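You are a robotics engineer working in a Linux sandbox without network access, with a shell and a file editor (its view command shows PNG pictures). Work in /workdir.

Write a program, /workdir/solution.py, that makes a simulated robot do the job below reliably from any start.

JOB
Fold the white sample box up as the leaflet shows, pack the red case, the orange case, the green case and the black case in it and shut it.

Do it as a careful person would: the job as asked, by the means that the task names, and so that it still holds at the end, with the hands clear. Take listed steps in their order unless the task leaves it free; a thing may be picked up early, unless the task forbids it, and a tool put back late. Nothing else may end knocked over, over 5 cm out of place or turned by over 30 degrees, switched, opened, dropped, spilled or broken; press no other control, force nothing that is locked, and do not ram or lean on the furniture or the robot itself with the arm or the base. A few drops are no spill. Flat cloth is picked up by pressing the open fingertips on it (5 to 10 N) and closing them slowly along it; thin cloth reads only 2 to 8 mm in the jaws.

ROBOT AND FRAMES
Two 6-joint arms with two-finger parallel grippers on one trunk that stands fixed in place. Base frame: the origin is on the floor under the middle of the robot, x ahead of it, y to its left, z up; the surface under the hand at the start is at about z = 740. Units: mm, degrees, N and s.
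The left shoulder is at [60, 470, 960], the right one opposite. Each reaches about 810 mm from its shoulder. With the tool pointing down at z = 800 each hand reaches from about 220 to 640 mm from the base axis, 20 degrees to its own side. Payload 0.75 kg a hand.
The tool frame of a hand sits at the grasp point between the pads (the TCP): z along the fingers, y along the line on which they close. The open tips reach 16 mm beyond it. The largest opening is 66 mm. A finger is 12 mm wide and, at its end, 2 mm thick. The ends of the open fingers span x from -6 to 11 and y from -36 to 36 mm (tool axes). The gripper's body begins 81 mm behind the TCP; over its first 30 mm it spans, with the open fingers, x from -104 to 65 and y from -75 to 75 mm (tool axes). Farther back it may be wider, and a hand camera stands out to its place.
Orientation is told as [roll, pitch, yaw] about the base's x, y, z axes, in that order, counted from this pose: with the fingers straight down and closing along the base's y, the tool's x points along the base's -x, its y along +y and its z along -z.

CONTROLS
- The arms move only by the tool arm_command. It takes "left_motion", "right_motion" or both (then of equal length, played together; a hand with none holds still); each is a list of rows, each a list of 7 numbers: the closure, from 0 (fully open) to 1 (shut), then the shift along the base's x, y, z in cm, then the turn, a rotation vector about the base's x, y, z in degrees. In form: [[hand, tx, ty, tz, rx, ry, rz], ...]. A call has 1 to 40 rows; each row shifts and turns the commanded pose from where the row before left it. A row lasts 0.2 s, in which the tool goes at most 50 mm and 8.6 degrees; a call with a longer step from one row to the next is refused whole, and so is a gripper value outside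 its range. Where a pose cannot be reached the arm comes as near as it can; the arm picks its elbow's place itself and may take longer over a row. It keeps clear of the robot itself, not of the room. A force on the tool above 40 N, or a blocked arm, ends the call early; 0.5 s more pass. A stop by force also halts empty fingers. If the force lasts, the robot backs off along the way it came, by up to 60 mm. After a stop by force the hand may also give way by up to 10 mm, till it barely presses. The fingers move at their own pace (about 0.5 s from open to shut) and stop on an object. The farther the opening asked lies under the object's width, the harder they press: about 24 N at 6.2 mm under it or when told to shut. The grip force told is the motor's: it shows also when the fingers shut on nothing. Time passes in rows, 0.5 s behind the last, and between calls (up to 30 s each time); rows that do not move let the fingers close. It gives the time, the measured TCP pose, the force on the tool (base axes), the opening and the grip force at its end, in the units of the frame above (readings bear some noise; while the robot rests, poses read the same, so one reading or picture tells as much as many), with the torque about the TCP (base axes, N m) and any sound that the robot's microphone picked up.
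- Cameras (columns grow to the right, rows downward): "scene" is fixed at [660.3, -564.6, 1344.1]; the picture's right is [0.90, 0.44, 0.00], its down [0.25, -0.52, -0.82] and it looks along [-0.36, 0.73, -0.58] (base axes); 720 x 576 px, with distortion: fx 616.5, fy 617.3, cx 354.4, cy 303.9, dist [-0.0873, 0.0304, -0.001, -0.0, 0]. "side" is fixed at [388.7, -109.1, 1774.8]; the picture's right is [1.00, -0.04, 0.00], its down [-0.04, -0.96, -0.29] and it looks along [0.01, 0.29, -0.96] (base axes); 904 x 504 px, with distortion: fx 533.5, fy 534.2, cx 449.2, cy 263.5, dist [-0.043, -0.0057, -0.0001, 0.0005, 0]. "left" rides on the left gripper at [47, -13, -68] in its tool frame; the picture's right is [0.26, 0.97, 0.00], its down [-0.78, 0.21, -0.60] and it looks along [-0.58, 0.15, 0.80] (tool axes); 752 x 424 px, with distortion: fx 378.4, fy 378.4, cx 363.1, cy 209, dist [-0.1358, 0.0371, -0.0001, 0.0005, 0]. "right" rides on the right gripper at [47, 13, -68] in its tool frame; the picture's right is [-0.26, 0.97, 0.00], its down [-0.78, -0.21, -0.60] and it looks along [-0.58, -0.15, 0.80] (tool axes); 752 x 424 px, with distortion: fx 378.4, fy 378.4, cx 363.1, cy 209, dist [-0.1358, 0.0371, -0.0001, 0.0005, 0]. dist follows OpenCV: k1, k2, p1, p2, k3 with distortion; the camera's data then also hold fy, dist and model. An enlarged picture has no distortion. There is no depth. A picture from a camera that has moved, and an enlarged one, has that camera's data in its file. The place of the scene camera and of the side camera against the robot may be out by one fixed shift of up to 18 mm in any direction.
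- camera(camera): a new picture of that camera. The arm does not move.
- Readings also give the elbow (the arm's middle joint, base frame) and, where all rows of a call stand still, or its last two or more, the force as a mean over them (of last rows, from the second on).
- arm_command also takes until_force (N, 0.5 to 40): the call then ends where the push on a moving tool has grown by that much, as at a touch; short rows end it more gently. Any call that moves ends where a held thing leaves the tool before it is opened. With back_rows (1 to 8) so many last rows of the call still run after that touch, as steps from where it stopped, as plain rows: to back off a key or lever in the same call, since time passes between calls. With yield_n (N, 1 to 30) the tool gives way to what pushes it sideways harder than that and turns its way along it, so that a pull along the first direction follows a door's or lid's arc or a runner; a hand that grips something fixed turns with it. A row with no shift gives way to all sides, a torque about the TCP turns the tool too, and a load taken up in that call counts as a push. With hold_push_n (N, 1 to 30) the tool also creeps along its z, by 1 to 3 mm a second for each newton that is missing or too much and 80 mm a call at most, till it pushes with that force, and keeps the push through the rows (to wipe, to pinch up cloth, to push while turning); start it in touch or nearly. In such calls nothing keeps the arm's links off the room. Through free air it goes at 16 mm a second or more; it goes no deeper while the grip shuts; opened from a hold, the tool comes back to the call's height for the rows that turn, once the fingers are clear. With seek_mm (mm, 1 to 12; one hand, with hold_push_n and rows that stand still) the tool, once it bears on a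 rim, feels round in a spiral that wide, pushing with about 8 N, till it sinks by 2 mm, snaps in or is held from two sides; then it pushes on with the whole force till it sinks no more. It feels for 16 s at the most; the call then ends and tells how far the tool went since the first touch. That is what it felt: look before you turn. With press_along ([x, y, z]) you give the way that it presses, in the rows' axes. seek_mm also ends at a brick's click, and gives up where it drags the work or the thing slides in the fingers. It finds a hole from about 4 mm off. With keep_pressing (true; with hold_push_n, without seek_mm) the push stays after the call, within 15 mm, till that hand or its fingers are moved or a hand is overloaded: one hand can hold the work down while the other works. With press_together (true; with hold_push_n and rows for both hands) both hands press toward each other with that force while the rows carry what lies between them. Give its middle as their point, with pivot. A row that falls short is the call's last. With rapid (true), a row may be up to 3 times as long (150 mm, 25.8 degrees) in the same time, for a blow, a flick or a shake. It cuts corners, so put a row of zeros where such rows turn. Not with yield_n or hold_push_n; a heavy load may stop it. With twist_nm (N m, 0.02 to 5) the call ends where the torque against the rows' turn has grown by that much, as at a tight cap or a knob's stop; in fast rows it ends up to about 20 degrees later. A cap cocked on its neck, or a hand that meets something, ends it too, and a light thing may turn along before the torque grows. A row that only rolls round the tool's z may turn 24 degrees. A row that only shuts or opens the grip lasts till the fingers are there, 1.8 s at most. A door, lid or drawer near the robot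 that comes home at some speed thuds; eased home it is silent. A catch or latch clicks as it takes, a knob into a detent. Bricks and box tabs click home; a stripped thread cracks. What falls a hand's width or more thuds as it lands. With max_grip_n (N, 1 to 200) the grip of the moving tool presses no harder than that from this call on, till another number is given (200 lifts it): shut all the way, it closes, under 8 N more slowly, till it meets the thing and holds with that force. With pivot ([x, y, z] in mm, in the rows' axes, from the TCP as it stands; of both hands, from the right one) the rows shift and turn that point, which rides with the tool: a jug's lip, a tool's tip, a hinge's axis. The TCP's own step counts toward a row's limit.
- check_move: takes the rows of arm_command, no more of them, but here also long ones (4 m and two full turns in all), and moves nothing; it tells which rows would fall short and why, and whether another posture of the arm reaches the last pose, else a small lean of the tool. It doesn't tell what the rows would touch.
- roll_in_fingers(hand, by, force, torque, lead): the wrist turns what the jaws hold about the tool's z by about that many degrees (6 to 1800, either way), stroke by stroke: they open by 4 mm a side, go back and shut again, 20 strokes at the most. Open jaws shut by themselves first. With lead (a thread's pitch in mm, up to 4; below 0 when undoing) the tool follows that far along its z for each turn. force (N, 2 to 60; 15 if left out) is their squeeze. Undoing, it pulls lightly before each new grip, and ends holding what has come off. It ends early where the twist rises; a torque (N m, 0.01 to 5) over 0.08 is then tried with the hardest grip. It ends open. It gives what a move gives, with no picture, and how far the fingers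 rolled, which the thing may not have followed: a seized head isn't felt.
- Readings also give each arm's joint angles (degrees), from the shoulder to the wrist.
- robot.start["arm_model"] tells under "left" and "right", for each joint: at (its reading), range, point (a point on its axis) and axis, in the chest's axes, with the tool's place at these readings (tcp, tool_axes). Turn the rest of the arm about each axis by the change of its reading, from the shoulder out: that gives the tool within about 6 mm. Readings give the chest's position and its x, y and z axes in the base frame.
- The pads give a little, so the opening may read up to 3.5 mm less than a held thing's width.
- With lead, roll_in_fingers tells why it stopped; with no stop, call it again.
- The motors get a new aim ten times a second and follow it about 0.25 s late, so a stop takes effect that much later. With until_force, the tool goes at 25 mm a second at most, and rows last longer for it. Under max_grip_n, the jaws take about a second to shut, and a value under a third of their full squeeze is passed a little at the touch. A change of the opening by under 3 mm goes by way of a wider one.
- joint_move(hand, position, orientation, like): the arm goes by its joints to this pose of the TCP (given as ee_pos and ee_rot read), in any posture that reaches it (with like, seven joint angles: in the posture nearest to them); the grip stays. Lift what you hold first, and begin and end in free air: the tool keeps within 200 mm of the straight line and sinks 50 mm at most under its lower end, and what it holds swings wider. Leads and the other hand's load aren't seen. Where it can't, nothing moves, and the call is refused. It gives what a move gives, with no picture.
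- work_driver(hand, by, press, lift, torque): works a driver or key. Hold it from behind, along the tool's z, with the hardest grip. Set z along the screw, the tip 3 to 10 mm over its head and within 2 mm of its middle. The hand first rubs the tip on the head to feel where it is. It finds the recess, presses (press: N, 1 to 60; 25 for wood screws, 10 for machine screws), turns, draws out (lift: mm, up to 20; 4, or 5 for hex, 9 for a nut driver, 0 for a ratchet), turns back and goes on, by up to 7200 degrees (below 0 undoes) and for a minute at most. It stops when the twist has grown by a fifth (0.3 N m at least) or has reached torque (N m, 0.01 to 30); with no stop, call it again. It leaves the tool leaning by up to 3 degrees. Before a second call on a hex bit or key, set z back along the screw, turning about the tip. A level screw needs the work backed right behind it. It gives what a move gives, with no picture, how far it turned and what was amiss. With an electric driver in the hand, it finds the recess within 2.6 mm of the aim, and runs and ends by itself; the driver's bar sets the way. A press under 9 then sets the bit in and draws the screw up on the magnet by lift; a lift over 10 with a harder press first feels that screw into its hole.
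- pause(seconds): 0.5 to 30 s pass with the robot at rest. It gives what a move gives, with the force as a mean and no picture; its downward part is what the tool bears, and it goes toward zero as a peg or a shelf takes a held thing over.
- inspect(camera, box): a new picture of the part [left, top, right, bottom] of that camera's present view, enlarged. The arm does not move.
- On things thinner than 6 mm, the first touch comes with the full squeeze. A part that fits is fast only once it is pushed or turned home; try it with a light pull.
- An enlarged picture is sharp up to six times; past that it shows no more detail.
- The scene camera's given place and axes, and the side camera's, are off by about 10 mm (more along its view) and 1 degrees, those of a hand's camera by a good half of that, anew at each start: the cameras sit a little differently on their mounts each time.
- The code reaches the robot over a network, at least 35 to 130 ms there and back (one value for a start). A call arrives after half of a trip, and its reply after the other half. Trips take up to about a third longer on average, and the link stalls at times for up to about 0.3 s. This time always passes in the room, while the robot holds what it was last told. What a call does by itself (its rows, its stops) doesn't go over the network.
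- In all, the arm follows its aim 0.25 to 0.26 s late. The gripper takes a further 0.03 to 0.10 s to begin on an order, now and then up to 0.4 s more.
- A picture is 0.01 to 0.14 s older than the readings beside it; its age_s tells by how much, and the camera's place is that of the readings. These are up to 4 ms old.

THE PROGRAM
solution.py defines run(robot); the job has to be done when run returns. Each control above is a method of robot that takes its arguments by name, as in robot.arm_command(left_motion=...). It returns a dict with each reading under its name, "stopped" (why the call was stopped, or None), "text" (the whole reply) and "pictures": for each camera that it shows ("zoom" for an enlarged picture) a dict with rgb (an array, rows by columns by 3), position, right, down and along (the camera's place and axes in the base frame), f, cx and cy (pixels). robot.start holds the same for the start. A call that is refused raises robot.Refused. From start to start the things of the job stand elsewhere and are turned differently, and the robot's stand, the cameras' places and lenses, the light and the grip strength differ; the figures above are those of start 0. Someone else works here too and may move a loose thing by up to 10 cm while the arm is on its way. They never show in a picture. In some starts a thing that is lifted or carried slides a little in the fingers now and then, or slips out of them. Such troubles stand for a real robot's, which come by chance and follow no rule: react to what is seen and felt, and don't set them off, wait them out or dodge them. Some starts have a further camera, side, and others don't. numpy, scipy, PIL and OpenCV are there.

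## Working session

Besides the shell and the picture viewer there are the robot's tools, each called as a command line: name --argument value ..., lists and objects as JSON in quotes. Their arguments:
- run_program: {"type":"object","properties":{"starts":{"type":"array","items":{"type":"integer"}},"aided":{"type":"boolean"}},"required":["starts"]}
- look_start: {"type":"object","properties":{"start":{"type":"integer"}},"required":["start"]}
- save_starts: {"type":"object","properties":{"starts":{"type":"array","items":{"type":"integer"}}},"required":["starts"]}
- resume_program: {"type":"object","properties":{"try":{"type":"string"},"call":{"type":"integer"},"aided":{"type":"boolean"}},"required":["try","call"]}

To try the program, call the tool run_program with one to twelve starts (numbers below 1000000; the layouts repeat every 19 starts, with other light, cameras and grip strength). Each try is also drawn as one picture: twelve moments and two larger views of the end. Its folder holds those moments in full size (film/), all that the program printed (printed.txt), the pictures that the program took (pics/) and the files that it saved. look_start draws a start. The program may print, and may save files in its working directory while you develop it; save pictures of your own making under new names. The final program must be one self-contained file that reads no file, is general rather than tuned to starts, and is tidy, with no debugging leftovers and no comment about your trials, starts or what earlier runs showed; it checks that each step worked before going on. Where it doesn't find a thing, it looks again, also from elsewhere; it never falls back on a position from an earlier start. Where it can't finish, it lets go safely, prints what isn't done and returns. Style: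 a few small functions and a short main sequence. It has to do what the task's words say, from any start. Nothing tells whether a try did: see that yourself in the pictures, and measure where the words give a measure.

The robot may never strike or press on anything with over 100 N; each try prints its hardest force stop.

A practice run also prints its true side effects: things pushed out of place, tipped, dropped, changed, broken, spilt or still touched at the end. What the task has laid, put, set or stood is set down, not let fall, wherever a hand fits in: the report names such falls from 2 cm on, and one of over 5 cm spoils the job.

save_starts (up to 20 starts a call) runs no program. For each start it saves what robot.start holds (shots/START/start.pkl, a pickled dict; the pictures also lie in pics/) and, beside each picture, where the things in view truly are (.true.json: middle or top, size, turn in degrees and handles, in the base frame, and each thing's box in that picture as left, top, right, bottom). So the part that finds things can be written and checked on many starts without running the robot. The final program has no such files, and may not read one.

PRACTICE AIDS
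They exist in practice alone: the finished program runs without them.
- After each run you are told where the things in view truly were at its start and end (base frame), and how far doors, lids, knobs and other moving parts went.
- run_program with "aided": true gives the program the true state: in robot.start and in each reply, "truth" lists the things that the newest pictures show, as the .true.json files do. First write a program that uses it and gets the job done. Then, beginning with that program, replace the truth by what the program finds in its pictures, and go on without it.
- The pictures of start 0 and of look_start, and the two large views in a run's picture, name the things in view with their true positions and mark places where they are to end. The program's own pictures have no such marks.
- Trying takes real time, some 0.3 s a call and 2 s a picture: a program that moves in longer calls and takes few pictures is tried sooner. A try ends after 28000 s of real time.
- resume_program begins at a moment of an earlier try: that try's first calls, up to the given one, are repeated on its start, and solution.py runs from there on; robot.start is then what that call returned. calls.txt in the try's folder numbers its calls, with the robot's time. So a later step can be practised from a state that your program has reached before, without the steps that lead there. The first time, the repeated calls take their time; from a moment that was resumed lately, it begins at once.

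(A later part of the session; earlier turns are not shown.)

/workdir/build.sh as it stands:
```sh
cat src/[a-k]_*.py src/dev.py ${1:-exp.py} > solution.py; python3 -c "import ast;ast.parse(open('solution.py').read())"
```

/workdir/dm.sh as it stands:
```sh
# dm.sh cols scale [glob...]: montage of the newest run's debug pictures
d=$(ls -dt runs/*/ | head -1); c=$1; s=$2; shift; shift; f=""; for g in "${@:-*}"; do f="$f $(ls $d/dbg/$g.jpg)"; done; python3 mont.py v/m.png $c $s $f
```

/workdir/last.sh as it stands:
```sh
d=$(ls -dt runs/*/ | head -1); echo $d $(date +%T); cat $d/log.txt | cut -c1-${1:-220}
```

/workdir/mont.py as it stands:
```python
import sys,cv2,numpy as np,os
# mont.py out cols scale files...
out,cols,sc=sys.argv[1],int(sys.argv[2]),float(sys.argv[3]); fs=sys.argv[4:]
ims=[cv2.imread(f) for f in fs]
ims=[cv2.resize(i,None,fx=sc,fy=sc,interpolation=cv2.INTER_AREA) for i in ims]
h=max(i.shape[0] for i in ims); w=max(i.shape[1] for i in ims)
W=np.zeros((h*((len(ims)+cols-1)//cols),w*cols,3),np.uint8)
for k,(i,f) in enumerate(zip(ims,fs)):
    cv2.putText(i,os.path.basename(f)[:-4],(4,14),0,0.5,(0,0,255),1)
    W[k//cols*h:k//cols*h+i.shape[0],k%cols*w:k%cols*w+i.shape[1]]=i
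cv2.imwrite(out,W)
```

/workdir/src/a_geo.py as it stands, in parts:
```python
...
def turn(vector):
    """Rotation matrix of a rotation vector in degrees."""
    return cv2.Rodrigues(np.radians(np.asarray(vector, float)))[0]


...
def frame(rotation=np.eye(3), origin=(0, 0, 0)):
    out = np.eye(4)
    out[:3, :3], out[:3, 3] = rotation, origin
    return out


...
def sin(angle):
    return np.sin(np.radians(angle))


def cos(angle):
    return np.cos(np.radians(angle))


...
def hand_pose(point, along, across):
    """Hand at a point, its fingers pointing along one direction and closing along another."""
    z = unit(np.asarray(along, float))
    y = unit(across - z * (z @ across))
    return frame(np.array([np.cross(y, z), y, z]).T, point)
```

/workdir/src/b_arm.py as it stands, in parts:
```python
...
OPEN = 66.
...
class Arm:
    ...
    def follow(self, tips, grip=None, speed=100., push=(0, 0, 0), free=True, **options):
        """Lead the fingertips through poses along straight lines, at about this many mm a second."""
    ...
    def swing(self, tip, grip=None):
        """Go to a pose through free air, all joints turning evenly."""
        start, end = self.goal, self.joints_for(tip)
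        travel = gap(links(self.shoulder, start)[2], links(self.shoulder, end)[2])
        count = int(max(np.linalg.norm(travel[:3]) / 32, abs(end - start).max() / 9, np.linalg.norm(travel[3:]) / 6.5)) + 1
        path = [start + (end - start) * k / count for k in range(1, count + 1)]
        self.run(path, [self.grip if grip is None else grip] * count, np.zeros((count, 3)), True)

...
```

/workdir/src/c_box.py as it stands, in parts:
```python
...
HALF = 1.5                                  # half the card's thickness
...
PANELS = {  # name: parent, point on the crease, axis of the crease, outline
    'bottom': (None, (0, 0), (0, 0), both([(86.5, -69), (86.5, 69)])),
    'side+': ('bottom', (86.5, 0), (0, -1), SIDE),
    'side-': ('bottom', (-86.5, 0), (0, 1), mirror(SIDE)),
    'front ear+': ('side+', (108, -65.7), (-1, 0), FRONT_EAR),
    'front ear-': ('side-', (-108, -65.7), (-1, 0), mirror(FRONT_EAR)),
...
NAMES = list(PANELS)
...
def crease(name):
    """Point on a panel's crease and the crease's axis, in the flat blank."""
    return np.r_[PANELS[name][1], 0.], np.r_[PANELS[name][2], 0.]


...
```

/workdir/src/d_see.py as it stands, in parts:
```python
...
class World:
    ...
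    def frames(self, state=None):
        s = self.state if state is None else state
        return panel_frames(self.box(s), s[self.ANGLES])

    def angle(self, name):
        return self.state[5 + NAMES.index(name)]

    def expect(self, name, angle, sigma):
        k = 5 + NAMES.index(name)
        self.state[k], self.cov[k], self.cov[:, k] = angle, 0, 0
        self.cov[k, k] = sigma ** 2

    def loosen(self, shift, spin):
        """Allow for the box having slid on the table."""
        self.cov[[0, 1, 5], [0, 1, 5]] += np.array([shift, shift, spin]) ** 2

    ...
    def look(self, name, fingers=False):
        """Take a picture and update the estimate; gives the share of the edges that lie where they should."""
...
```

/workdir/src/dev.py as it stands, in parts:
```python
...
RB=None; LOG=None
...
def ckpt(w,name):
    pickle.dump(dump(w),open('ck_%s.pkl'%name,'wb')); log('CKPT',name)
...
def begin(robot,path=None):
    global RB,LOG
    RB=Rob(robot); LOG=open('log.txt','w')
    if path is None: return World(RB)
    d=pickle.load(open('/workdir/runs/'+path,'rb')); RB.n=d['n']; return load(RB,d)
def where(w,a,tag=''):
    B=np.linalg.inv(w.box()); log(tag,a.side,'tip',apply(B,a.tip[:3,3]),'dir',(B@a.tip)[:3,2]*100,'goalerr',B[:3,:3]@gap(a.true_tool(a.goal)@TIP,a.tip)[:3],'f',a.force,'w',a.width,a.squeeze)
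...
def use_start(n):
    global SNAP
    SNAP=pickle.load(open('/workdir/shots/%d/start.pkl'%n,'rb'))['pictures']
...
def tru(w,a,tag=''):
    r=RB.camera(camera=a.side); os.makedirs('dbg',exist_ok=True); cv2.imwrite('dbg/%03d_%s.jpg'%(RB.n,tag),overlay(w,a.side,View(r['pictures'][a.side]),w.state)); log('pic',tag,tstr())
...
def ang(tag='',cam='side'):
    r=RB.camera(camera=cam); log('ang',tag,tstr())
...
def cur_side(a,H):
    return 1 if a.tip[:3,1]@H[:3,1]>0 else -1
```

resume_program --try "024_start10" --call 29 --aided true

```text
start 10: the program ran to its end; ended at 82 s after 45 calls; force stops 0; side effects: none; picture: runs/025_start10/film.png
truly, at the start (base frame, mm): white sample box middle [362.0, 224.0, 741.0], turned 41.0 degrees; case middle [480.0, -24.0, 748.0], turned -53.0 degrees; white sample box inside top [361.0, 225.0, 743.0], turned 41.0 degrees; case middle [525.0, -98.0, 748.0], turned -70.0 degrees; case middle [630.0, -169.0, 748.0], turned 17.0 degrees; case middle [606.0, 70.0, 748.0], turned 88.0 degrees; white sample box right side middle [444.0, 295.0, 741.0], turned to 0.0 degrees (shut 90.0, open 0.0); white sample box right front ear middle [505.0, 225.0, 741.0], turned to -0.0 degrees (shut 90.0, open 0.0); white sample box right back ear middle [385.0, 363.0, 741.0], turned to 0.0 degrees (shut 90.0, open 0.0); white sample box front wall middle [422.0, 155.0, 741.0], turned to -0.0 degrees (shut 90.0, open 0.0); white sample box wall top middle [438.0, 137.0, 741.0], turned to -0.0 degrees (shut 90.0, open 0.0); box leaflet middle [622.0, 428.0, 873.0], turned -49.0 degrees; white sample box back wall middle [303.0, 293.0, 741.0], turned to -0.0 degrees (shut 90.0, open 0.0); white sample box inner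 wall middle [454.0, 118.0, 741.0], turned to 0.0 degrees (shut 90.0, open 0.0); white sample box right lid wing middle [319.0, 424.0, 741.0], turned to 0.0 degrees (shut 90.0, open 0.0); white sample box left side middle [281.0, 153.0, 741.0], turned to 0.0 degrees (shut 90.0, open 0.0)
truly, at the end (base frame, mm): white sample box middle [363.0, 217.0, 742.0], turned 41.0 degrees; case middle [480.0, -24.0, 748.0], turned -53.0 degrees; white sample box inside top [362.0, 219.0, 743.0], turned 41.0 degrees; case middle [525.0, -98.0, 748.0], turned -70.0 degrees; case middle [630.0, -169.0, 748.0], turned 17.0 degrees; case middle [606.0, 70.0, 748.0], turned 88.0 degrees; white sample box right side middle [434.0, 278.0, 762.0], turned to 71.7 degrees (shut 90.0, open 0.0); white sample box right back ear middle [375.0, 347.0, 762.0], turned to -1.1 degrees (shut 90.0, open 0.0); white sample box right front ear middle [495.0, 208.0, 762.0], turned to -1.1 degrees (shut 90.0, open 0.0); white sample box back wall middle [304.0, 286.0, 742.0], turned to -0.0 degrees (shut 90.0, open 0.0); white sample box front wall middle [422.0, 149.0, 742.0], turned to 0.1 degrees (shut 90.0, open 0.0); white sample box wall top middle [439.0, 130.0, 742.0], turned to 0.0 degrees (shut 90.0, open 0.0); white sample box inner wall middle [455.0, 111.0, 742.0], turned to -0.0 degrees (shut 90.0, open 0.0); white sample box right lid wing middle [320.0, 417.0, 742.0], turned to 0.2 degrees (shut 90.0, open 0.0); white sample box left side middle [281.0, 147.0, 742.0], turned to 0.7 degrees (shut 90.0, open 0.0); white sample box lid middle [248.0, 351.0, 742.0], turned to -0.0 degrees (shut 90.0, open 0.0)
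truly, parts that move: white sample box right side turns from 90 (shut) to 0 (open) degrees: 0 at the start, 0 to 137.3 on the way, 71.7 at the end; white sample box right front ear turns from 90 (shut) to 0 (open) degrees: -0 at the start, -1.9 to -0 on the way, -1.1 at the end; white sample box right back ear turns from 90 (shut) to 0 (open) degrees: 0 at the start, -1.9 to 0.3 on the way, -1.1 at the end; white sample box front wall turns from 90 (shut) to 0 (open) degrees: -0 at the start, -0 to 0.3 on the way, 0.1 at the end; white sample box wall top turns from 90 (shut) to 0 (open) degrees: -0 at the start, -0 to -0 on the way, 0 at the end; white sample box back wall turns from 90 (shut) to 0 (open) degrees: -0 at the start, -0 to 0.2 on the way, -0 at the end; white sample box inner wall turns from 90 (shut) to 0 (open) degrees: 0 at the start, 0 to 0 on the way, -0 at the end; white sample box right lid wing turns from 90 (shut) to 0 (open) degrees: 0 at the start, 0 to 0.2 on the way, 0.2 at the end
```

```bash
cd /workdir && sh last.sh; bash dm.sh 4 0.42
```

```text
runs/025_start10/ 17:51:04
[31 35s] look left 0.85/135 [364.3 221.3  41.1] s+=22 | T(362 223 741 y41 t0) s+=22
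[33 39s]  left tip [99.  -2.4 16. ] dir [-72.   -0.3 -69.4] goalerr [-1.5 -2.4  2. ] f [19.7 -2.1 -9.7] w 34.1 0.1
[34 39s] pic in T(360 222 742 y41 t0) s+=22
[35 41s]  left tip [99.3 -1.3 13.4] dir [-70.4   0.  -71. ] goalerr [-0.4 -1.4 -0.2] f [17.6 -2.4  9.5] w 3.8 29.2
[36 41s] pic pinched T(353 219 741 y40 t0) s+=34
[37 43s]  left tip [93.7 -1.5 20.1] dir [-35.1  -0.3 -93.6] goalerr [ 0.7 -1.5  2.2] f [10.6 -1.7 17.2] w 4.6 28.8
[38 43s] ang held 70 T(353 219 741 y40 t0) s+=55
[41 46s] ang free T(356 220 741 y41 t0) s+=25
[42 46s] pic free T(356 220 741 y41 t0) s+=25
[44 50s]  left tip [88.5 -1.6 24.9] dir [   0.1   -0.  -100. ] goalerr [ 2.  -1.6  5.9] f [ 0.9  0.  25.2] w 4.9 29.5
[45 50s] ang held 90 T(356 220 741 y40 t0) s+=74
[48 54s] ang free T(356 220 741 y40 t0) s+=36
[49 54s] pic free T(356 220 741 y40 t0) s+=36
[51 59s]  left tip [77.5 -5.  23.5] dir [ 34.7  -1.2 -93.8] goalerr [-2.5 -5.   5.7] f [-1.5 -4.3 19.4] w 2.3 28.2
[52 59s] ang held 110 T(365 219 741 y42 t0) s+=109
[55 62s] ang free T(365 219 741 y42 t0) s+=55
[56 62s] pic free T(365 219 741 y42 t0) s+=55
[58 67s]  left tip [73.8 -3.6 17.3] dir [ 57.7  -0.5 -81.7] goalerr [-1.8 -3.6  1.7] f [ 1.9 -3.8 11.1] w 1.9 29.2
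[59 67s] ang held 125 T(366 218 741 y42 t0) s+=125
[62 70s] ang free T(366 220 741 y42 t0) s+=64
[63 70s] pic free T(366 220 741 y42 t0) s+=64
[65 74s]  left tip [71.9 -1.5 13.1] dir [ 74.6   0.3 -66.6] goalerr [-0.5 -1.5  0.4] f [-8.4  8.5 13.2] w 2.0 28.8
[66 74s] ang held 138 T(366 219 741 y42 t0) s+=137 fe+=-2 be+=-2
[69 78s] ang free T(365 220 742 y42 t0) s+=75 fe+=-1 be+=-1
[70 78s] pic free T(365 220 742 y42 t0) s+=75 fe+=-1 be+=-1
[74 82s] ang end T(363 217 742 y41 t0) s+=72 fe+=-1 be+=-1
[74 82s] CKPT a
```

View /workdir/v/m.png

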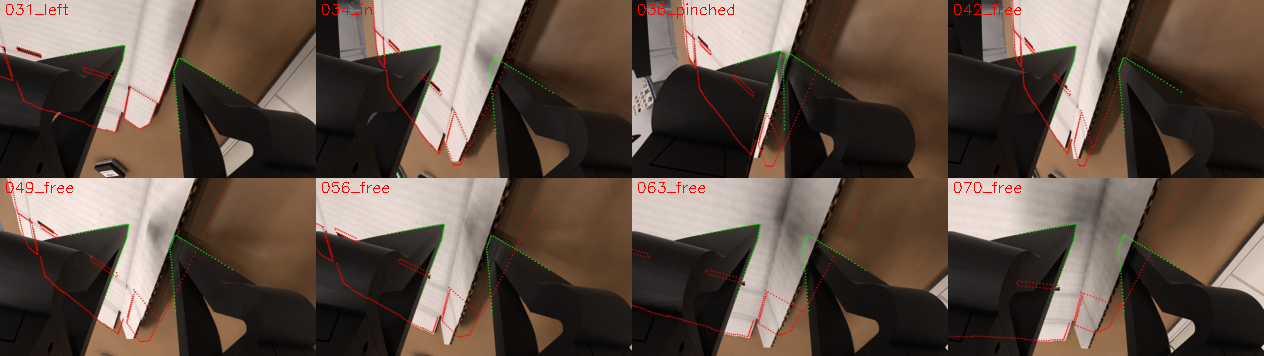

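```bash
cd /workdir && cat > src/e_fold.py <<'EOF'
# ---------------------------------------------------------------- folding
# A path is a list of stages; a stage is a speed and a list of (fingertip pose, opening, downward push).
INNER, MIDDLE, OUTER = -1, 0, 1


def hinge(frames, name):
    """Frame on a panel's crease: x along it, y toward the panel when flat, z up from its parent."""
    point, axis = crease(name)
    return frames[NAMES.index(PANELS[name][0])] @ frame(np.array([axis, np.cross(Z, axis), Z]).T, point)


def jaws(place, side, finger, y, z, roll, width, push=0., order=None):
    """Waypoint with one fingertip at (y, z) of a hinge frame; a positive roll raises the outer finger."""
    rotation = turn(X * roll) @ hand_pose(Z, -Z, Y * side)[:3, :3]
    middle = np.array([0, y, z]) - finger * width / 2 * np.array([0, cos(roll), sin(roll)])
    return place @ frame(rotation, middle), width if order is None else order, push


def perform(arm, path):
    for speed, points in path:
        poses, widths, pushes = zip(*points)
        if speed:
            arm.follow(poses, widths, speed, -np.outer(pushes, Z), free=speed >= 100)
        else:
            arm.swing(poses[0], widths[0])


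def scoop_path(place, side, length):
    """One finger holds the card down inside the crease while the other lifts the flap by its edge."""
    inside, order = OPEN - length - 5, OPEN - 17
    over = [jaws(place, side, INNER, -inside, z, -2, OPEN, push) for z, push in ((60, 0), (9, 0), (1, 0), (1, 22))]
    rolling = [jaws(place, side, INNER, 7 - inside, 1.5, roll, 54, 22, order) for roll in (-2, 8, 16, 24, 33)]
    away = [jaws(place, side, INNER, 7 - inside, z, 33, 54, 0, order) for z in (4, 45)]
    return [(0, over[:1]), (100, over[1:2]), (40, over[2:]), (40, rolling[:1]), (80, rolling[1:]), (90, away)]


def crease_path(place, side, length, rest, last=178):
    """Pinch a flap that stands a little open, turn it over and press it flat with the outer finger."""
    radius, first = length - 17, max(rest, 48)

    def on_flap(angle, roll, width, push=0., order=None):
        y, z = radius * cos(angle) + HALF * sin(angle), radius * sin(angle) - HALF * cos(angle)
        return jaws(place, side, OUTER, y, z, roll, width, push, order)

    edge = np.array([length * cos(rest) + HALF * sin(rest), length * sin(rest) - HALF * cos(rest)])
    y, z = edge - 17 * np.array([cos(first), sin(first)]) + 3 * np.array([sin(first), -cos(first)])
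    z = max(z, .5)
    entry = [jaws(place, side, OUTER, y + dy, z + dz, first - 90, 30) for dy, dz in ((32, 45), (22, 8), (10, 1), (0, 0))]
    closing = [on_flap(first - 4, first - 90, 16), on_flap(first, first - 90, 3, 0, 0)]
    turning = [on_flap(angle, angle - 90, 3, 3, 0) for angle in np.linspace(first, 132, 8)[1:]]
    flatten = [on_flap(*p) for p in ((135, 38, 14, 4), (138, 28, 24, 6), (144, 16, 34, 8), (152, 7, 44, 10),
                                     (165, 2, 48, 14), (last, 0, 48, 20))]
    release = [on_flap(*p) for p in ((165, 0, 48, 6), (140, 0, 48), (115, 0, 48), (90, 0, 48), (65, 0, 48))]
    away = [jaws(place, side, OUTER, 14, 60, 0, 48)]
    return [(0, entry[:1]), (60, entry[1:]), (30, closing), (130, turning), (80, flatten), (70, release), (100, away)]
EOF
cat >> src/dev.py <<'EOF'
def show(w,a,path,pics=True):
    for k,stage in enumerate(path):
        perform(a,[stage]); where(w,a,'st%d'%k)
        if pics is True or (pics and k in pics): tru(w,a,'st%d'%k)
EOF
cat > exp.py <<'EOF'
def main(robot):
    w=begin(robot,'024_start10/ck_a.pkl'); use_start(10); a=w.arms['left']
    name='side+'; w.loosen(3,1); w.expect(name,20,8); H=hinge(w.frames(),name); s=cur_side(a,H)
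    w.look('left'); H=hinge(w.frames(),name)
    P=crease_path(H,s,42.8,w.angle(name))
    show(w,a,P[:5],(1,2,3,4)); show(w,a,P[5:],(1,)); RB.pause(seconds=20); ang('late')
    ckpt(w,'a')
EOF
sh build.sh
```

```text
(no output)
```

resume_program --try "024_start10" --call 29 --aided true

```text
start 10: the program ran to its end; ended at 72 s after 15 calls; force stops 0; side effects: none; picture: runs/026_start10/film.png
truly, at the start (base frame, mm): white sample box middle [362.0, 224.0, 741.0], turned 41.0 degrees; case middle [480.0, -24.0, 748.0], turned -53.0 degrees; white sample box inside top [361.0, 225.0, 743.0], turned 41.0 degrees; case middle [525.0, -98.0, 748.0], turned -70.0 degrees; case middle [630.0, -169.0, 748.0], turned 17.0 degrees; case middle [606.0, 70.0, 748.0], turned 88.0 degrees; white sample box right side middle [444.0, 295.0, 741.0], turned to 0.0 degrees (shut 90.0, open 0.0); white sample box right front ear middle [505.0, 225.0, 741.0], turned to -0.0 degrees (shut 90.0, open 0.0); white sample box right back ear middle [385.0, 363.0, 741.0], turned to 0.0 degrees (shut 90.0, open 0.0); white sample box front wall middle [422.0, 155.0, 741.0], turned to -0.0 degrees (shut 90.0, open 0.0); white sample box wall top middle [438.0, 137.0, 741.0], turned to -0.0 degrees (shut 90.0, open 0.0); box leaflet middle [622.0, 428.0, 873.0], turned -49.0 degrees; white sample box back wall middle [303.0, 293.0, 741.0], turned to -0.0 degrees (shut 90.0, open 0.0); white sample box inner wall middle [454.0, 118.0, 741.0], turned to 0.0 degrees (shut 90.0, open 0.0); white sample box right lid wing middle [319.0, 424.0, 741.0], turned to 0.0 degrees (shut 90.0, open 0.0); white sample box left side middle [281.0, 153.0, 741.0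], turned to 0.0 degrees (shut 90.0, open 0.0)
truly, at the end (base frame, mm): white sample box middle [321.0, 195.0, 741.0], turned 41.0 degrees; case middle [480.0, -24.0, 748.0], turned -53.0 degrees; white sample box inside top [320.0, 196.0, 743.0], turned 41.0 degrees; case middle [525.0, -98.0, 748.0], turned -70.0 degrees; case middle [630.0, -169.0, 748.0], turned 17.0 degrees; case middle [606.0, 70.0, 748.0], turned 88.0 degrees; white sample box right side middle [396.0, 259.0, 760.0], turned to 57.0 degrees (shut 90.0, open 0.0); white sample box right front ear middle [456.0, 188.0, 759.0], turned to -0.1 degrees (shut 90.0, open 0.0); white sample box right back ear middle [337.0, 327.0, 759.0], turned to 0.2 degrees (shut 90.0, open 0.0); white sample box front wall middle [380.0, 126.0, 742.0], turned to 0.0 degrees (shut 90.0, open 0.0); white sample box back wall middle [262.0, 264.0, 741.0], turned to 0.0 degrees (shut 90.0, open 0.0); white sample box wall top middle [396.0, 107.0, 742.0], turned to 0.0 degrees (shut 90.0, open 0.0); white sample box inner wall middle [412.0, 89.0, 742.0], turned to -0.0 degrees (shut 90.0, open 0.0); white sample box right lid wing middle [279.0, 395.0, 742.0], turned to 0.1 degrees (shut 90.0, open 0.0); white sample box lid middle [206.0, 329.0, 742.0], turned to 0.0 degrees (shut 90.0, open 0.0); box leaflet middle [622.0, 428.0, 873.0], turned -49.0 degrees
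truly, parts that move: white sample box right side turns from 90 (shut) to 0 (open) degrees: 0 at the start, 0 to 131.9 on the way, 57 at the end; white sample box right front ear turns from 90 (shut) to 0 (open) degrees: -0 at the start, -0.1 to -0 on the way, -0.1 at the end; white sample box right back ear turns from 90 (shut) to 0 (open) degrees: 0 at the start, 0 to 0.3 on the way, 0.2 at the end; white sample box front wall turns from 90 (shut) to 0 (open) degrees: -0 at the start, -0 to 0.3 on the way, 0 at the end; white sample box wall top turns from 90 (shut) to 0 (open) degrees: -0 at the start, -0 to -0 on the way, 0 at the end; white sample box back wall turns from 90 (shut) to 0 (open) degrees: -0 at the start, -0 to 0.1 on the way, 0 at the end; white sample box inner wall turns from 90 (shut) to 0 (open) degrees: 0 at the start, 0 to 0 on the way, -0 at the end; white sample box right lid wing turns from 90 (shut) to 0 (open) degrees: 0 at the start, 0 to 0.1 on the way, 0.1 at the end
```

```bash
cd /workdir && sh last.sh; bash dm.sh 3 0.42
```

```text
runs/026_start10/ 17:59:10
[30 0s] look left 0.90/133 [363.8 220.5  41.5] s+=22 | T(362 223 741 y41 t0) s+=22
[31 38s] st0 left tip [139.7  -0.6  56.9] dir [-66.9  -0.7 -74.3] goalerr [ 1.1 -0.6  1.3] f [-17.8   1.5   4. ] w 30.2 0.1
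[32 40s] st1 left tip [105.4  -2.   11.8] dir [-66.7  -0.1 -74.5] goalerr [-1.2 -2.   1.3] f [19.  -3.4 -9. ] w 30.2 0.1
[33 40s] pic st1 T(362 223 741 y41 t0) s+=22
[34 42s] st2 left tip [103.6  -0.6  21.2] dir [-67.4  -0.8 -73.9] goalerr [-0.2 -0.6  2. ] f [-16.3   1.3   6.2] w 2.0 29.2
[35 42s] pic st2 T(359 222 742 y41 t0) s+=46
[36 45s] st3 left tip [67.3 -1.2 20.7] dir [ 66.9  -0.1 -74.3] goalerr [-1.9 -1.2  1.6] f [-7.3  7.5  9.5] w 2.0 28.6
[37 45s] pic st3 T(361 223 741 y42 t0) s+=132 s-=1
[38 49s] st4 left tip [40.8  7.7  1.1] dir [   0.4    1.9 -100. ] goalerr [ 4.   7.7 -1.3] f [-7.6 12.1 21.8] w 47.2 0.1
[39 49s] pic st4 T(318 193 741 y40 t0) s+=66 s-=1
[40 50s] st0 left tip [73.3  1.2 21.4] dir [  -0.3    0.4 -100. ] goalerr [-1.5  1.2 -1.4] f [-12.4   6.7   3.4] w 47.9 0.2
[41 52s] st1 left tip [76.4 -0.4 59.3] dir [   0.    -0.3 -100. ] goalerr [-0.1 -0.4 -0.7] f [ 2.2 -2.1 -8.9] w 47.9 0.1
[42 52s] pic st1 T(321 195 741 y41 t0) s+=57 s-=1
[44 72s] ang late T(321 195 741 y41 t0) s+=57
[44 72s] CKPT a
```

View /workdir/v/m.png

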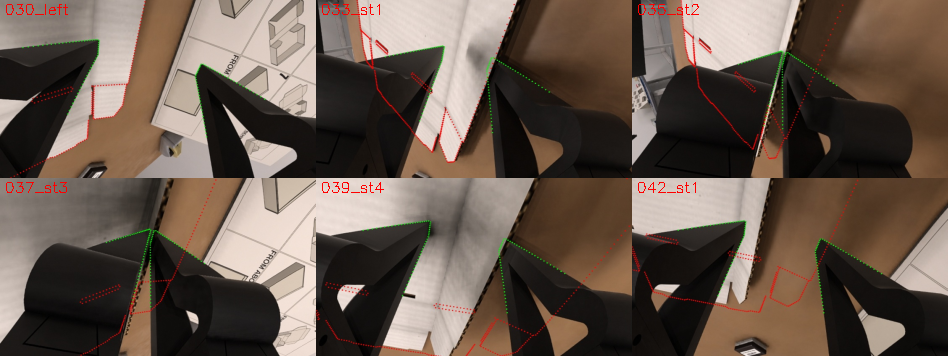

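```bash
cd /workdir; ls; ls runs | tail -5; wc -l src/*; cat build.sh; cat src/a_geo.py src/b_arm.py
```

```text
an.py
build.sh
cal13.pkl
dm.sh
exp.py
geo.py
last.sh
mont.py
pics
rect.py
runs
shots
solution.py
src
start0
top.py
v
022_start10
023_start10
024_start10
025_start10
026_start10
   74 src/a_geo.py
  208 src/b_arm.py
  116 src/c_box.py
  182 src/d_see.py
  103 src/dev.py
   26 src/dev0.py
   55 src/e_fold.py
   26 src/kin0.py
  111 src/model0.py
  901 total
cat src/[a-k]_*.py src/dev.py ${1:-exp.py} > solution.py; python3 -c "import ast;ast.parse(open('solution.py').read())"
import cv2
import numpy as np

X, Y, Z = np.eye(3)
DOWN = np.diag([-1., 1., -1.])


# ---------------------------------------------------------------- geometry
def turn(vector):
    """Rotation matrix of a rotation vector in degrees."""
    return cv2.Rodrigues(np.radians(np.asarray(vector, float)))[0]


def turn_of(rotation):
    """Rotation vector in degrees of a rotation matrix."""
    return np.degrees(cv2.Rodrigues(np.ascontiguousarray(rotation))[0].ravel())


def frame(rotation=np.eye(3), origin=(0, 0, 0)):
    out = np.eye(4)
    out[:3, :3], out[:3, 3] = rotation, origin
    return out


def apply(pose, points):
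    return np.asarray(points, float) @ pose[:3, :3].T + pose[:3, 3]


def about(point, vector):
    """Rigid turn by a rotation vector about a point."""
    rotation = turn(vector)
    return frame(rotation, point - rotation @ point)


def shifted(pose, shift):
    return frame(pose[:3, :3], pose[:3, 3] + shift)


def gap(a, b):
    """Shift and turn that lead from pose a to pose b."""
    return np.r_[b[:3, 3] - a[:3, 3], turn_of(b[:3, :3] @ a[:3, :3].T)]


def advance(pose, step):
    return frame(turn(step[3:]) @ pose[:3, :3], pose[:3, 3] + step[:3])


def unit(v):
    return v / (np.linalg.norm(v, axis=-1, keepdims=True) + 1e-12)


def wrap(angle):
    return (angle + 180) % 360 - 180


def sin(angle):
    return np.sin(np.radians(angle))


def cos(angle):
    return np.cos(np.radians(angle))


def heading(v):
    return np.degrees(np.arctan2(v[1], v[0]))


def hand_pose(point, along, across):
    """Hand at a point, its fingers pointing along one direction and closing along another."""
    z = unit(np.asarray(along, float))
    y = unit(across - z * (z @ across))
    return frame(np.array([np.cross(y, z), y, z]).T, point)


# ---------------------------------------------------------------- arms
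UPPER, FORE, HAND, KINK = 305.94, 300., 200., 11.31
OPEN = 66.
TIP = frame(origin=(2.7, 0, 16.5))          # middle of the fingertips' edges in the tool frame
LOW = np.array([-170, -95, 22, -168, 8, -168])
HIGH = np.array([170, 66, 170, 168, 121, 168])
SOFTNESS = np.array([.5, .17, .19, 1.5, .7, 1.5])      # degrees per N m
ARM_SIGMA = np.r_[.7, 1, 1, 2.5, 2.5, 2.5, .1, .2, 3, 3, 3, 7, 7, 12, .6, .6, .6]


def links(shoulder, q):
    """Joint points, joint axes and tool pose of an arm at joint angles q."""
    waist = turn(Z * q[0])
    fore = waist @ turn(Y * (q[1] + q[2]))
    rolled = fore @ turn(Z * q[3])
    tool = rolled @ turn(Y * q[4]) @ turn(Z * q[5])
    elbow = shoulder + UPPER * waist @ [sin(q[1] + KINK), 0, cos(q[1] + KINK)]
    wrist = elbow + FORE * fore[:, 2]
    points = np.array([shoulder, shoulder, elbow, wrist, wrist, wrist])
    axes = np.array([Z, waist[:, 1], waist[:, 1], fore[:, 2], rolled[:, 1], tool[:, 2]])
    return points, axes, frame(tool, wrist + HAND * tool[:, 2])


def solve_joints(shoulder, tool):
    """Joint angles for a tool pose; beyond its reach the arm comes out straight."""
    w = tool[:3, 3] - HAND * tool[:3, 2] - shoulder
    d = np.clip(np.linalg.norm(w), 50, UPPER + FORE - .01)
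    slope = heading([w[2], np.hypot(w[0], w[1])])
    upper = slope - np.degrees(np.arccos((UPPER ** 2 + d * d - FORE ** 2) / (2 * UPPER * d)))
    fore = slope + np.degrees(np.arccos((FORE ** 2 + d * d - UPPER ** 2) / (2 * FORE * d)))
    m = (turn(Z * heading(w)) @ turn(Y * fore)).T @ tool[:3, :3]
    return np.array([heading(w), upper - KINK, fore - upper + KINK, heading(m[:, 2]),
                     np.degrees(np.arccos(np.clip(m[2, 2], -1, 1))), heading([-m[2, 0], m[2, 1]])])


def weight_torques(q):
    """Rough torque of the arm's own weight about each joint."""
    points, axes, tool = links(np.zeros(3), q)
    masses = np.array([points[2], points[3], apply(tool, [-15, 0, -110])])
    carried = np.array([[0, 0, 0], [.9, .5, .8], [0, .5, .8], [0, 0, .8], [0, 0, .8], [0, 0, .8]])
    lever = carried @ masses - carried.sum(1)[:, None] * points
    return np.einsum('ij,ij->i', axes, np.cross(lever, -Z)) / 100


def giving(shoulder, q, force):
    """How far each joint gives way when the fingertips push with this force."""
    points, axes, tool = links(shoulder, q)
    return SOFTNESS * (np.cross(axes, apply(tool, TIP[:3, 3]) - points) @ force) / 1000


class Failed(Exception):
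    """A step of the job did not work."""


class Arm:
    """One arm: its calibrated fingertip pose, and moves that allow for sag and friction."""

    def __init__(self, robot, side, errors):
        self.robot, self.side, self.errors = robot, side, errors
        self.sign = 1 if side == 'left' else -1
        self.shoulder = np.array([60., 470. * self.sign, 960.])
        self.servo = np.array([[0, 0, .25, 0], [0, .2, .4, .1], [0, .15, .3, .08],
                               [0, .9, .35, 0], [0, .25, .35, 0], [0, .8, .35, 0]])
        self.servo_cov = np.array([np.diag([.3, g, .15, h]) ** 2 for g, h in
                                   [(0, 0), (.07, .03), (.1, .04), (.4, .1), (.3, .1), (.8, .1)]])
        self.read(robot.start)
        self.mount = np.linalg.inv(self.reading) @ camera_pose(robot.start['pictures'][side])
        self.way, self.grip = np.zeros(6), OPEN
        self.resync()

    def read(self, reply):
        roll, pitch, yaw = reply[self.side + '_ee_rot']
        rotation = turn(Z * yaw) @ turn(Y * pitch) @ turn(X * roll) @ DOWN
        self.reading = frame(rotation, reply[self.side + '_ee_pos'])
        self.q = solve_joints(self.shoulder, self.reading)
        self.width = reply[self.side + '_gripper_width']
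        self.squeeze = reply[self.side + '_gripper_force']
        self.force = np.array(reply[self.side + '_contact_force'])

    def resync(self):
        """Take the arm's aim to be the one that would hold it where it is."""
        self.way, self.goal, self.push = np.zeros(6), self.q, np.zeros(3)
        self.aim = links(self.shoulder, self.q - self.lag(self.q, self.way))[2]

    def true_tool(self, q, errors=None):
        e = self.errors if errors is None else errors
        bent = q + e[:6] + np.r_[0, e[6:8], 0, 0, 0] * weight_torques(q)
        return shifted(links(self.shoulder, bent)[2], e[8:11])

    def true_mount(self, errors=None):
        e = self.errors if errors is None else errors
        return self.mount @ frame(turn(e[14:17]), e[11:14])

    @property
    def tip(self):
        return self.true_tool(self.q) @ TIP

    def joints_for(self, tip):
        e = self.errors
        q = solve_joints(self.shoulder, shifted(tip @ np.linalg.inv(TIP), -e[8:11])) - e[:6]
        return q - np.r_[0, e[6:8], 0, 0, 0] * weight_torques(q)

    def slack(self, tip):
        """How far in degrees the joints stay from their limits at this fingertip pose."""
        q = self.joints_for(tip)
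        return min((q - LOW).min(), (HIGH - q).min())

    def lag_terms(self, q, way):
        load = weight_torques(q)
        return np.c_[np.ones(6), load, -way, -way * abs(load)]

    def lag(self, q, way):
        """How far each joint stays off its aim after moving the given way."""
        return (self.lag_terms(q, way) * self.servo).sum(1)

    def learn(self, moved):
        seen = wrap(self.q - solve_joints(self.shoulder, self.aim)) - self.lag(self.q, self.way)
        for j, h in enumerate(self.lag_terms(self.q, self.way)):
            if moved[j] and abs(seen[j]) < 2.5:
                cov = self.servo_cov[j] + np.diag([.08, 0, .03, 0]) ** 2
                gain = cov @ h / (h @ cov @ h + .15 ** 2)
                self.servo[j] += gain * seen[j]
                self.servo_cov[j] = cov - np.outer(gain, h @ cov)

    def rows_for(self, path, grips, pushes):
        """Command rows that carry the joints along a path."""
        rows, last = [], self.goal.copy()
        for q, grip, push in zip(path, grips, pushes):
            moving = abs(q - last) > .12
            self.way = np.where(moving, np.sign(q - last), self.way)
            last, give = np.where(moving, q, last), giving(self.shoulder, q, push)
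            self.way[1:3] = np.where(abs(give) > .15, np.sign(give), self.way)[1:3]
            rows += self.rows_to(q - self.lag(q, self.way) + give, grip)
        self.goal, self.push = path[-1], pushes[-1]
        return rows

    def rows_to(self, joints, grip):
        aim = links(self.shoulder, joints)[2]
        step, self.aim = gap(self.aim, aim), aim
        self.grip = grip = grip if abs(grip - self.grip) > 3.2 or grip in (0, OPEN) else self.grip
        count = int(max(np.linalg.norm(step[:3]) / 49, np.linalg.norm(step[3:]) / 8.4)) + 1
        row = np.r_[np.clip(1 - grip / OPEN, 0, 1), step[:3] / 10 / count, step[3:] / count]
        return [row.tolist()] * count

    def send(self, rows, **options):
        for first in range(0, len(rows), 40):
            reply = self.robot.arm_command(**{self.side + '_motion': rows[first:first + 40]}, **options)
            self.read(reply)
            if reply['stopped']:
                self.resync()
                raise Failed(f"the {self.side} arm was stopped: {reply['stopped']}")
        return reply

    def follow(self, tips, grip=None, speed=100., push=(0, 0, 0), free=True, **options):
        """Lead the fingertips through poses along straight lines, at about this many mm a second."""
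        widths = np.broadcast_to(self.grip if grip is None else grip, len(tips))
        path, grips, pushes, force = [], [], [], self.push
        pose, width = self.true_tool(self.goal) @ TIP, self.grip if np.ndim(grip) else widths[0]
        for tip, end_width, end_force in zip(tips, widths, np.broadcast_to(push, (len(tips), 3))):
            step = gap(pose, tip)
            count = int(np.ceil(max(np.linalg.norm(step[:3]), 4 * np.linalg.norm(step[3:]), .1,
                                    np.linalg.norm(end_force - force)) / (speed * .2)))
            for share in np.arange(1, count + 1) / count:
                path.append(self.joints_for(advance(pose, step * share)))
                grips.append(width + (end_width - width) * share)
                pushes.append(force + (end_force - force) * share)
            pose, width, force = tip, end_width, end_force
        return self.run(path, grips, pushes, free and not np.any(pushes), **options)

    def run(self, path, grips, pushes, free, **options):
        if (np.array(path) < LOW - 4).any() or (np.array(path) > HIGH + 4).any():
            raise Failed(f'the {self.side} arm cannot reach that far')
        before = self.q
        reply = self.send(self.rows_for(path, grips, pushes), **options)
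        if free:
            recent = path[-1] - ([before] + path)[max(len(path) - 4, 0)]
            self.learn((recent * self.way > .4) & ((self.q - before) * self.way > .3))
        return reply

    def swing(self, tip, grip=None):
        """Go to a pose through free air, all joints turning evenly."""
        start, end = self.goal, self.joints_for(tip)
        travel = gap(links(self.shoulder, start)[2], links(self.shoulder, end)[2])
        count = int(max(np.linalg.norm(travel[:3]) / 32, abs(end - start).max() / 9, np.linalg.norm(travel[3:]) / 6.5)) + 1
        path = [start + (end - start) * k / count for k in range(1, count + 1)]
        self.run(path, [self.grip if grip is None else grip] * count, np.zeros((count, 3)), True)

    def settle(self, tip, within=1.2, tries=4):
        """Correct what friction left over until the fingertips are at the pose."""
        goal = self.joints_for(tip)
        for _ in range(tries):
            left = gap(self.tip, tip)
            if np.linalg.norm(left[:3]) < within and np.linalg.norm(left[3:]) < 1.5:
                break
            short, aim = goal - self.q, solve_joints(self.shoulder, self.aim)
            moving = abs(short) > [.06, .07, .07, .2, .15, .4]
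            way = np.where(moving, np.sign(short), self.way)
            reverse = self.lag(goal, self.way) - self.lag(goal, way)
            self.way, before = way, self.q
            self.send(self.rows_to(aim + short * moving + .8 * reverse, self.grip))
            self.learn((self.q - before) * way > .3)
        self.goal = goal if abs(goal - self.q).max() < .5 else self.q

    def go(self, tip, grip=None, speed=120., within=1.2):
        self.follow([tip], grip, speed)
        self.settle(tip, within)
```

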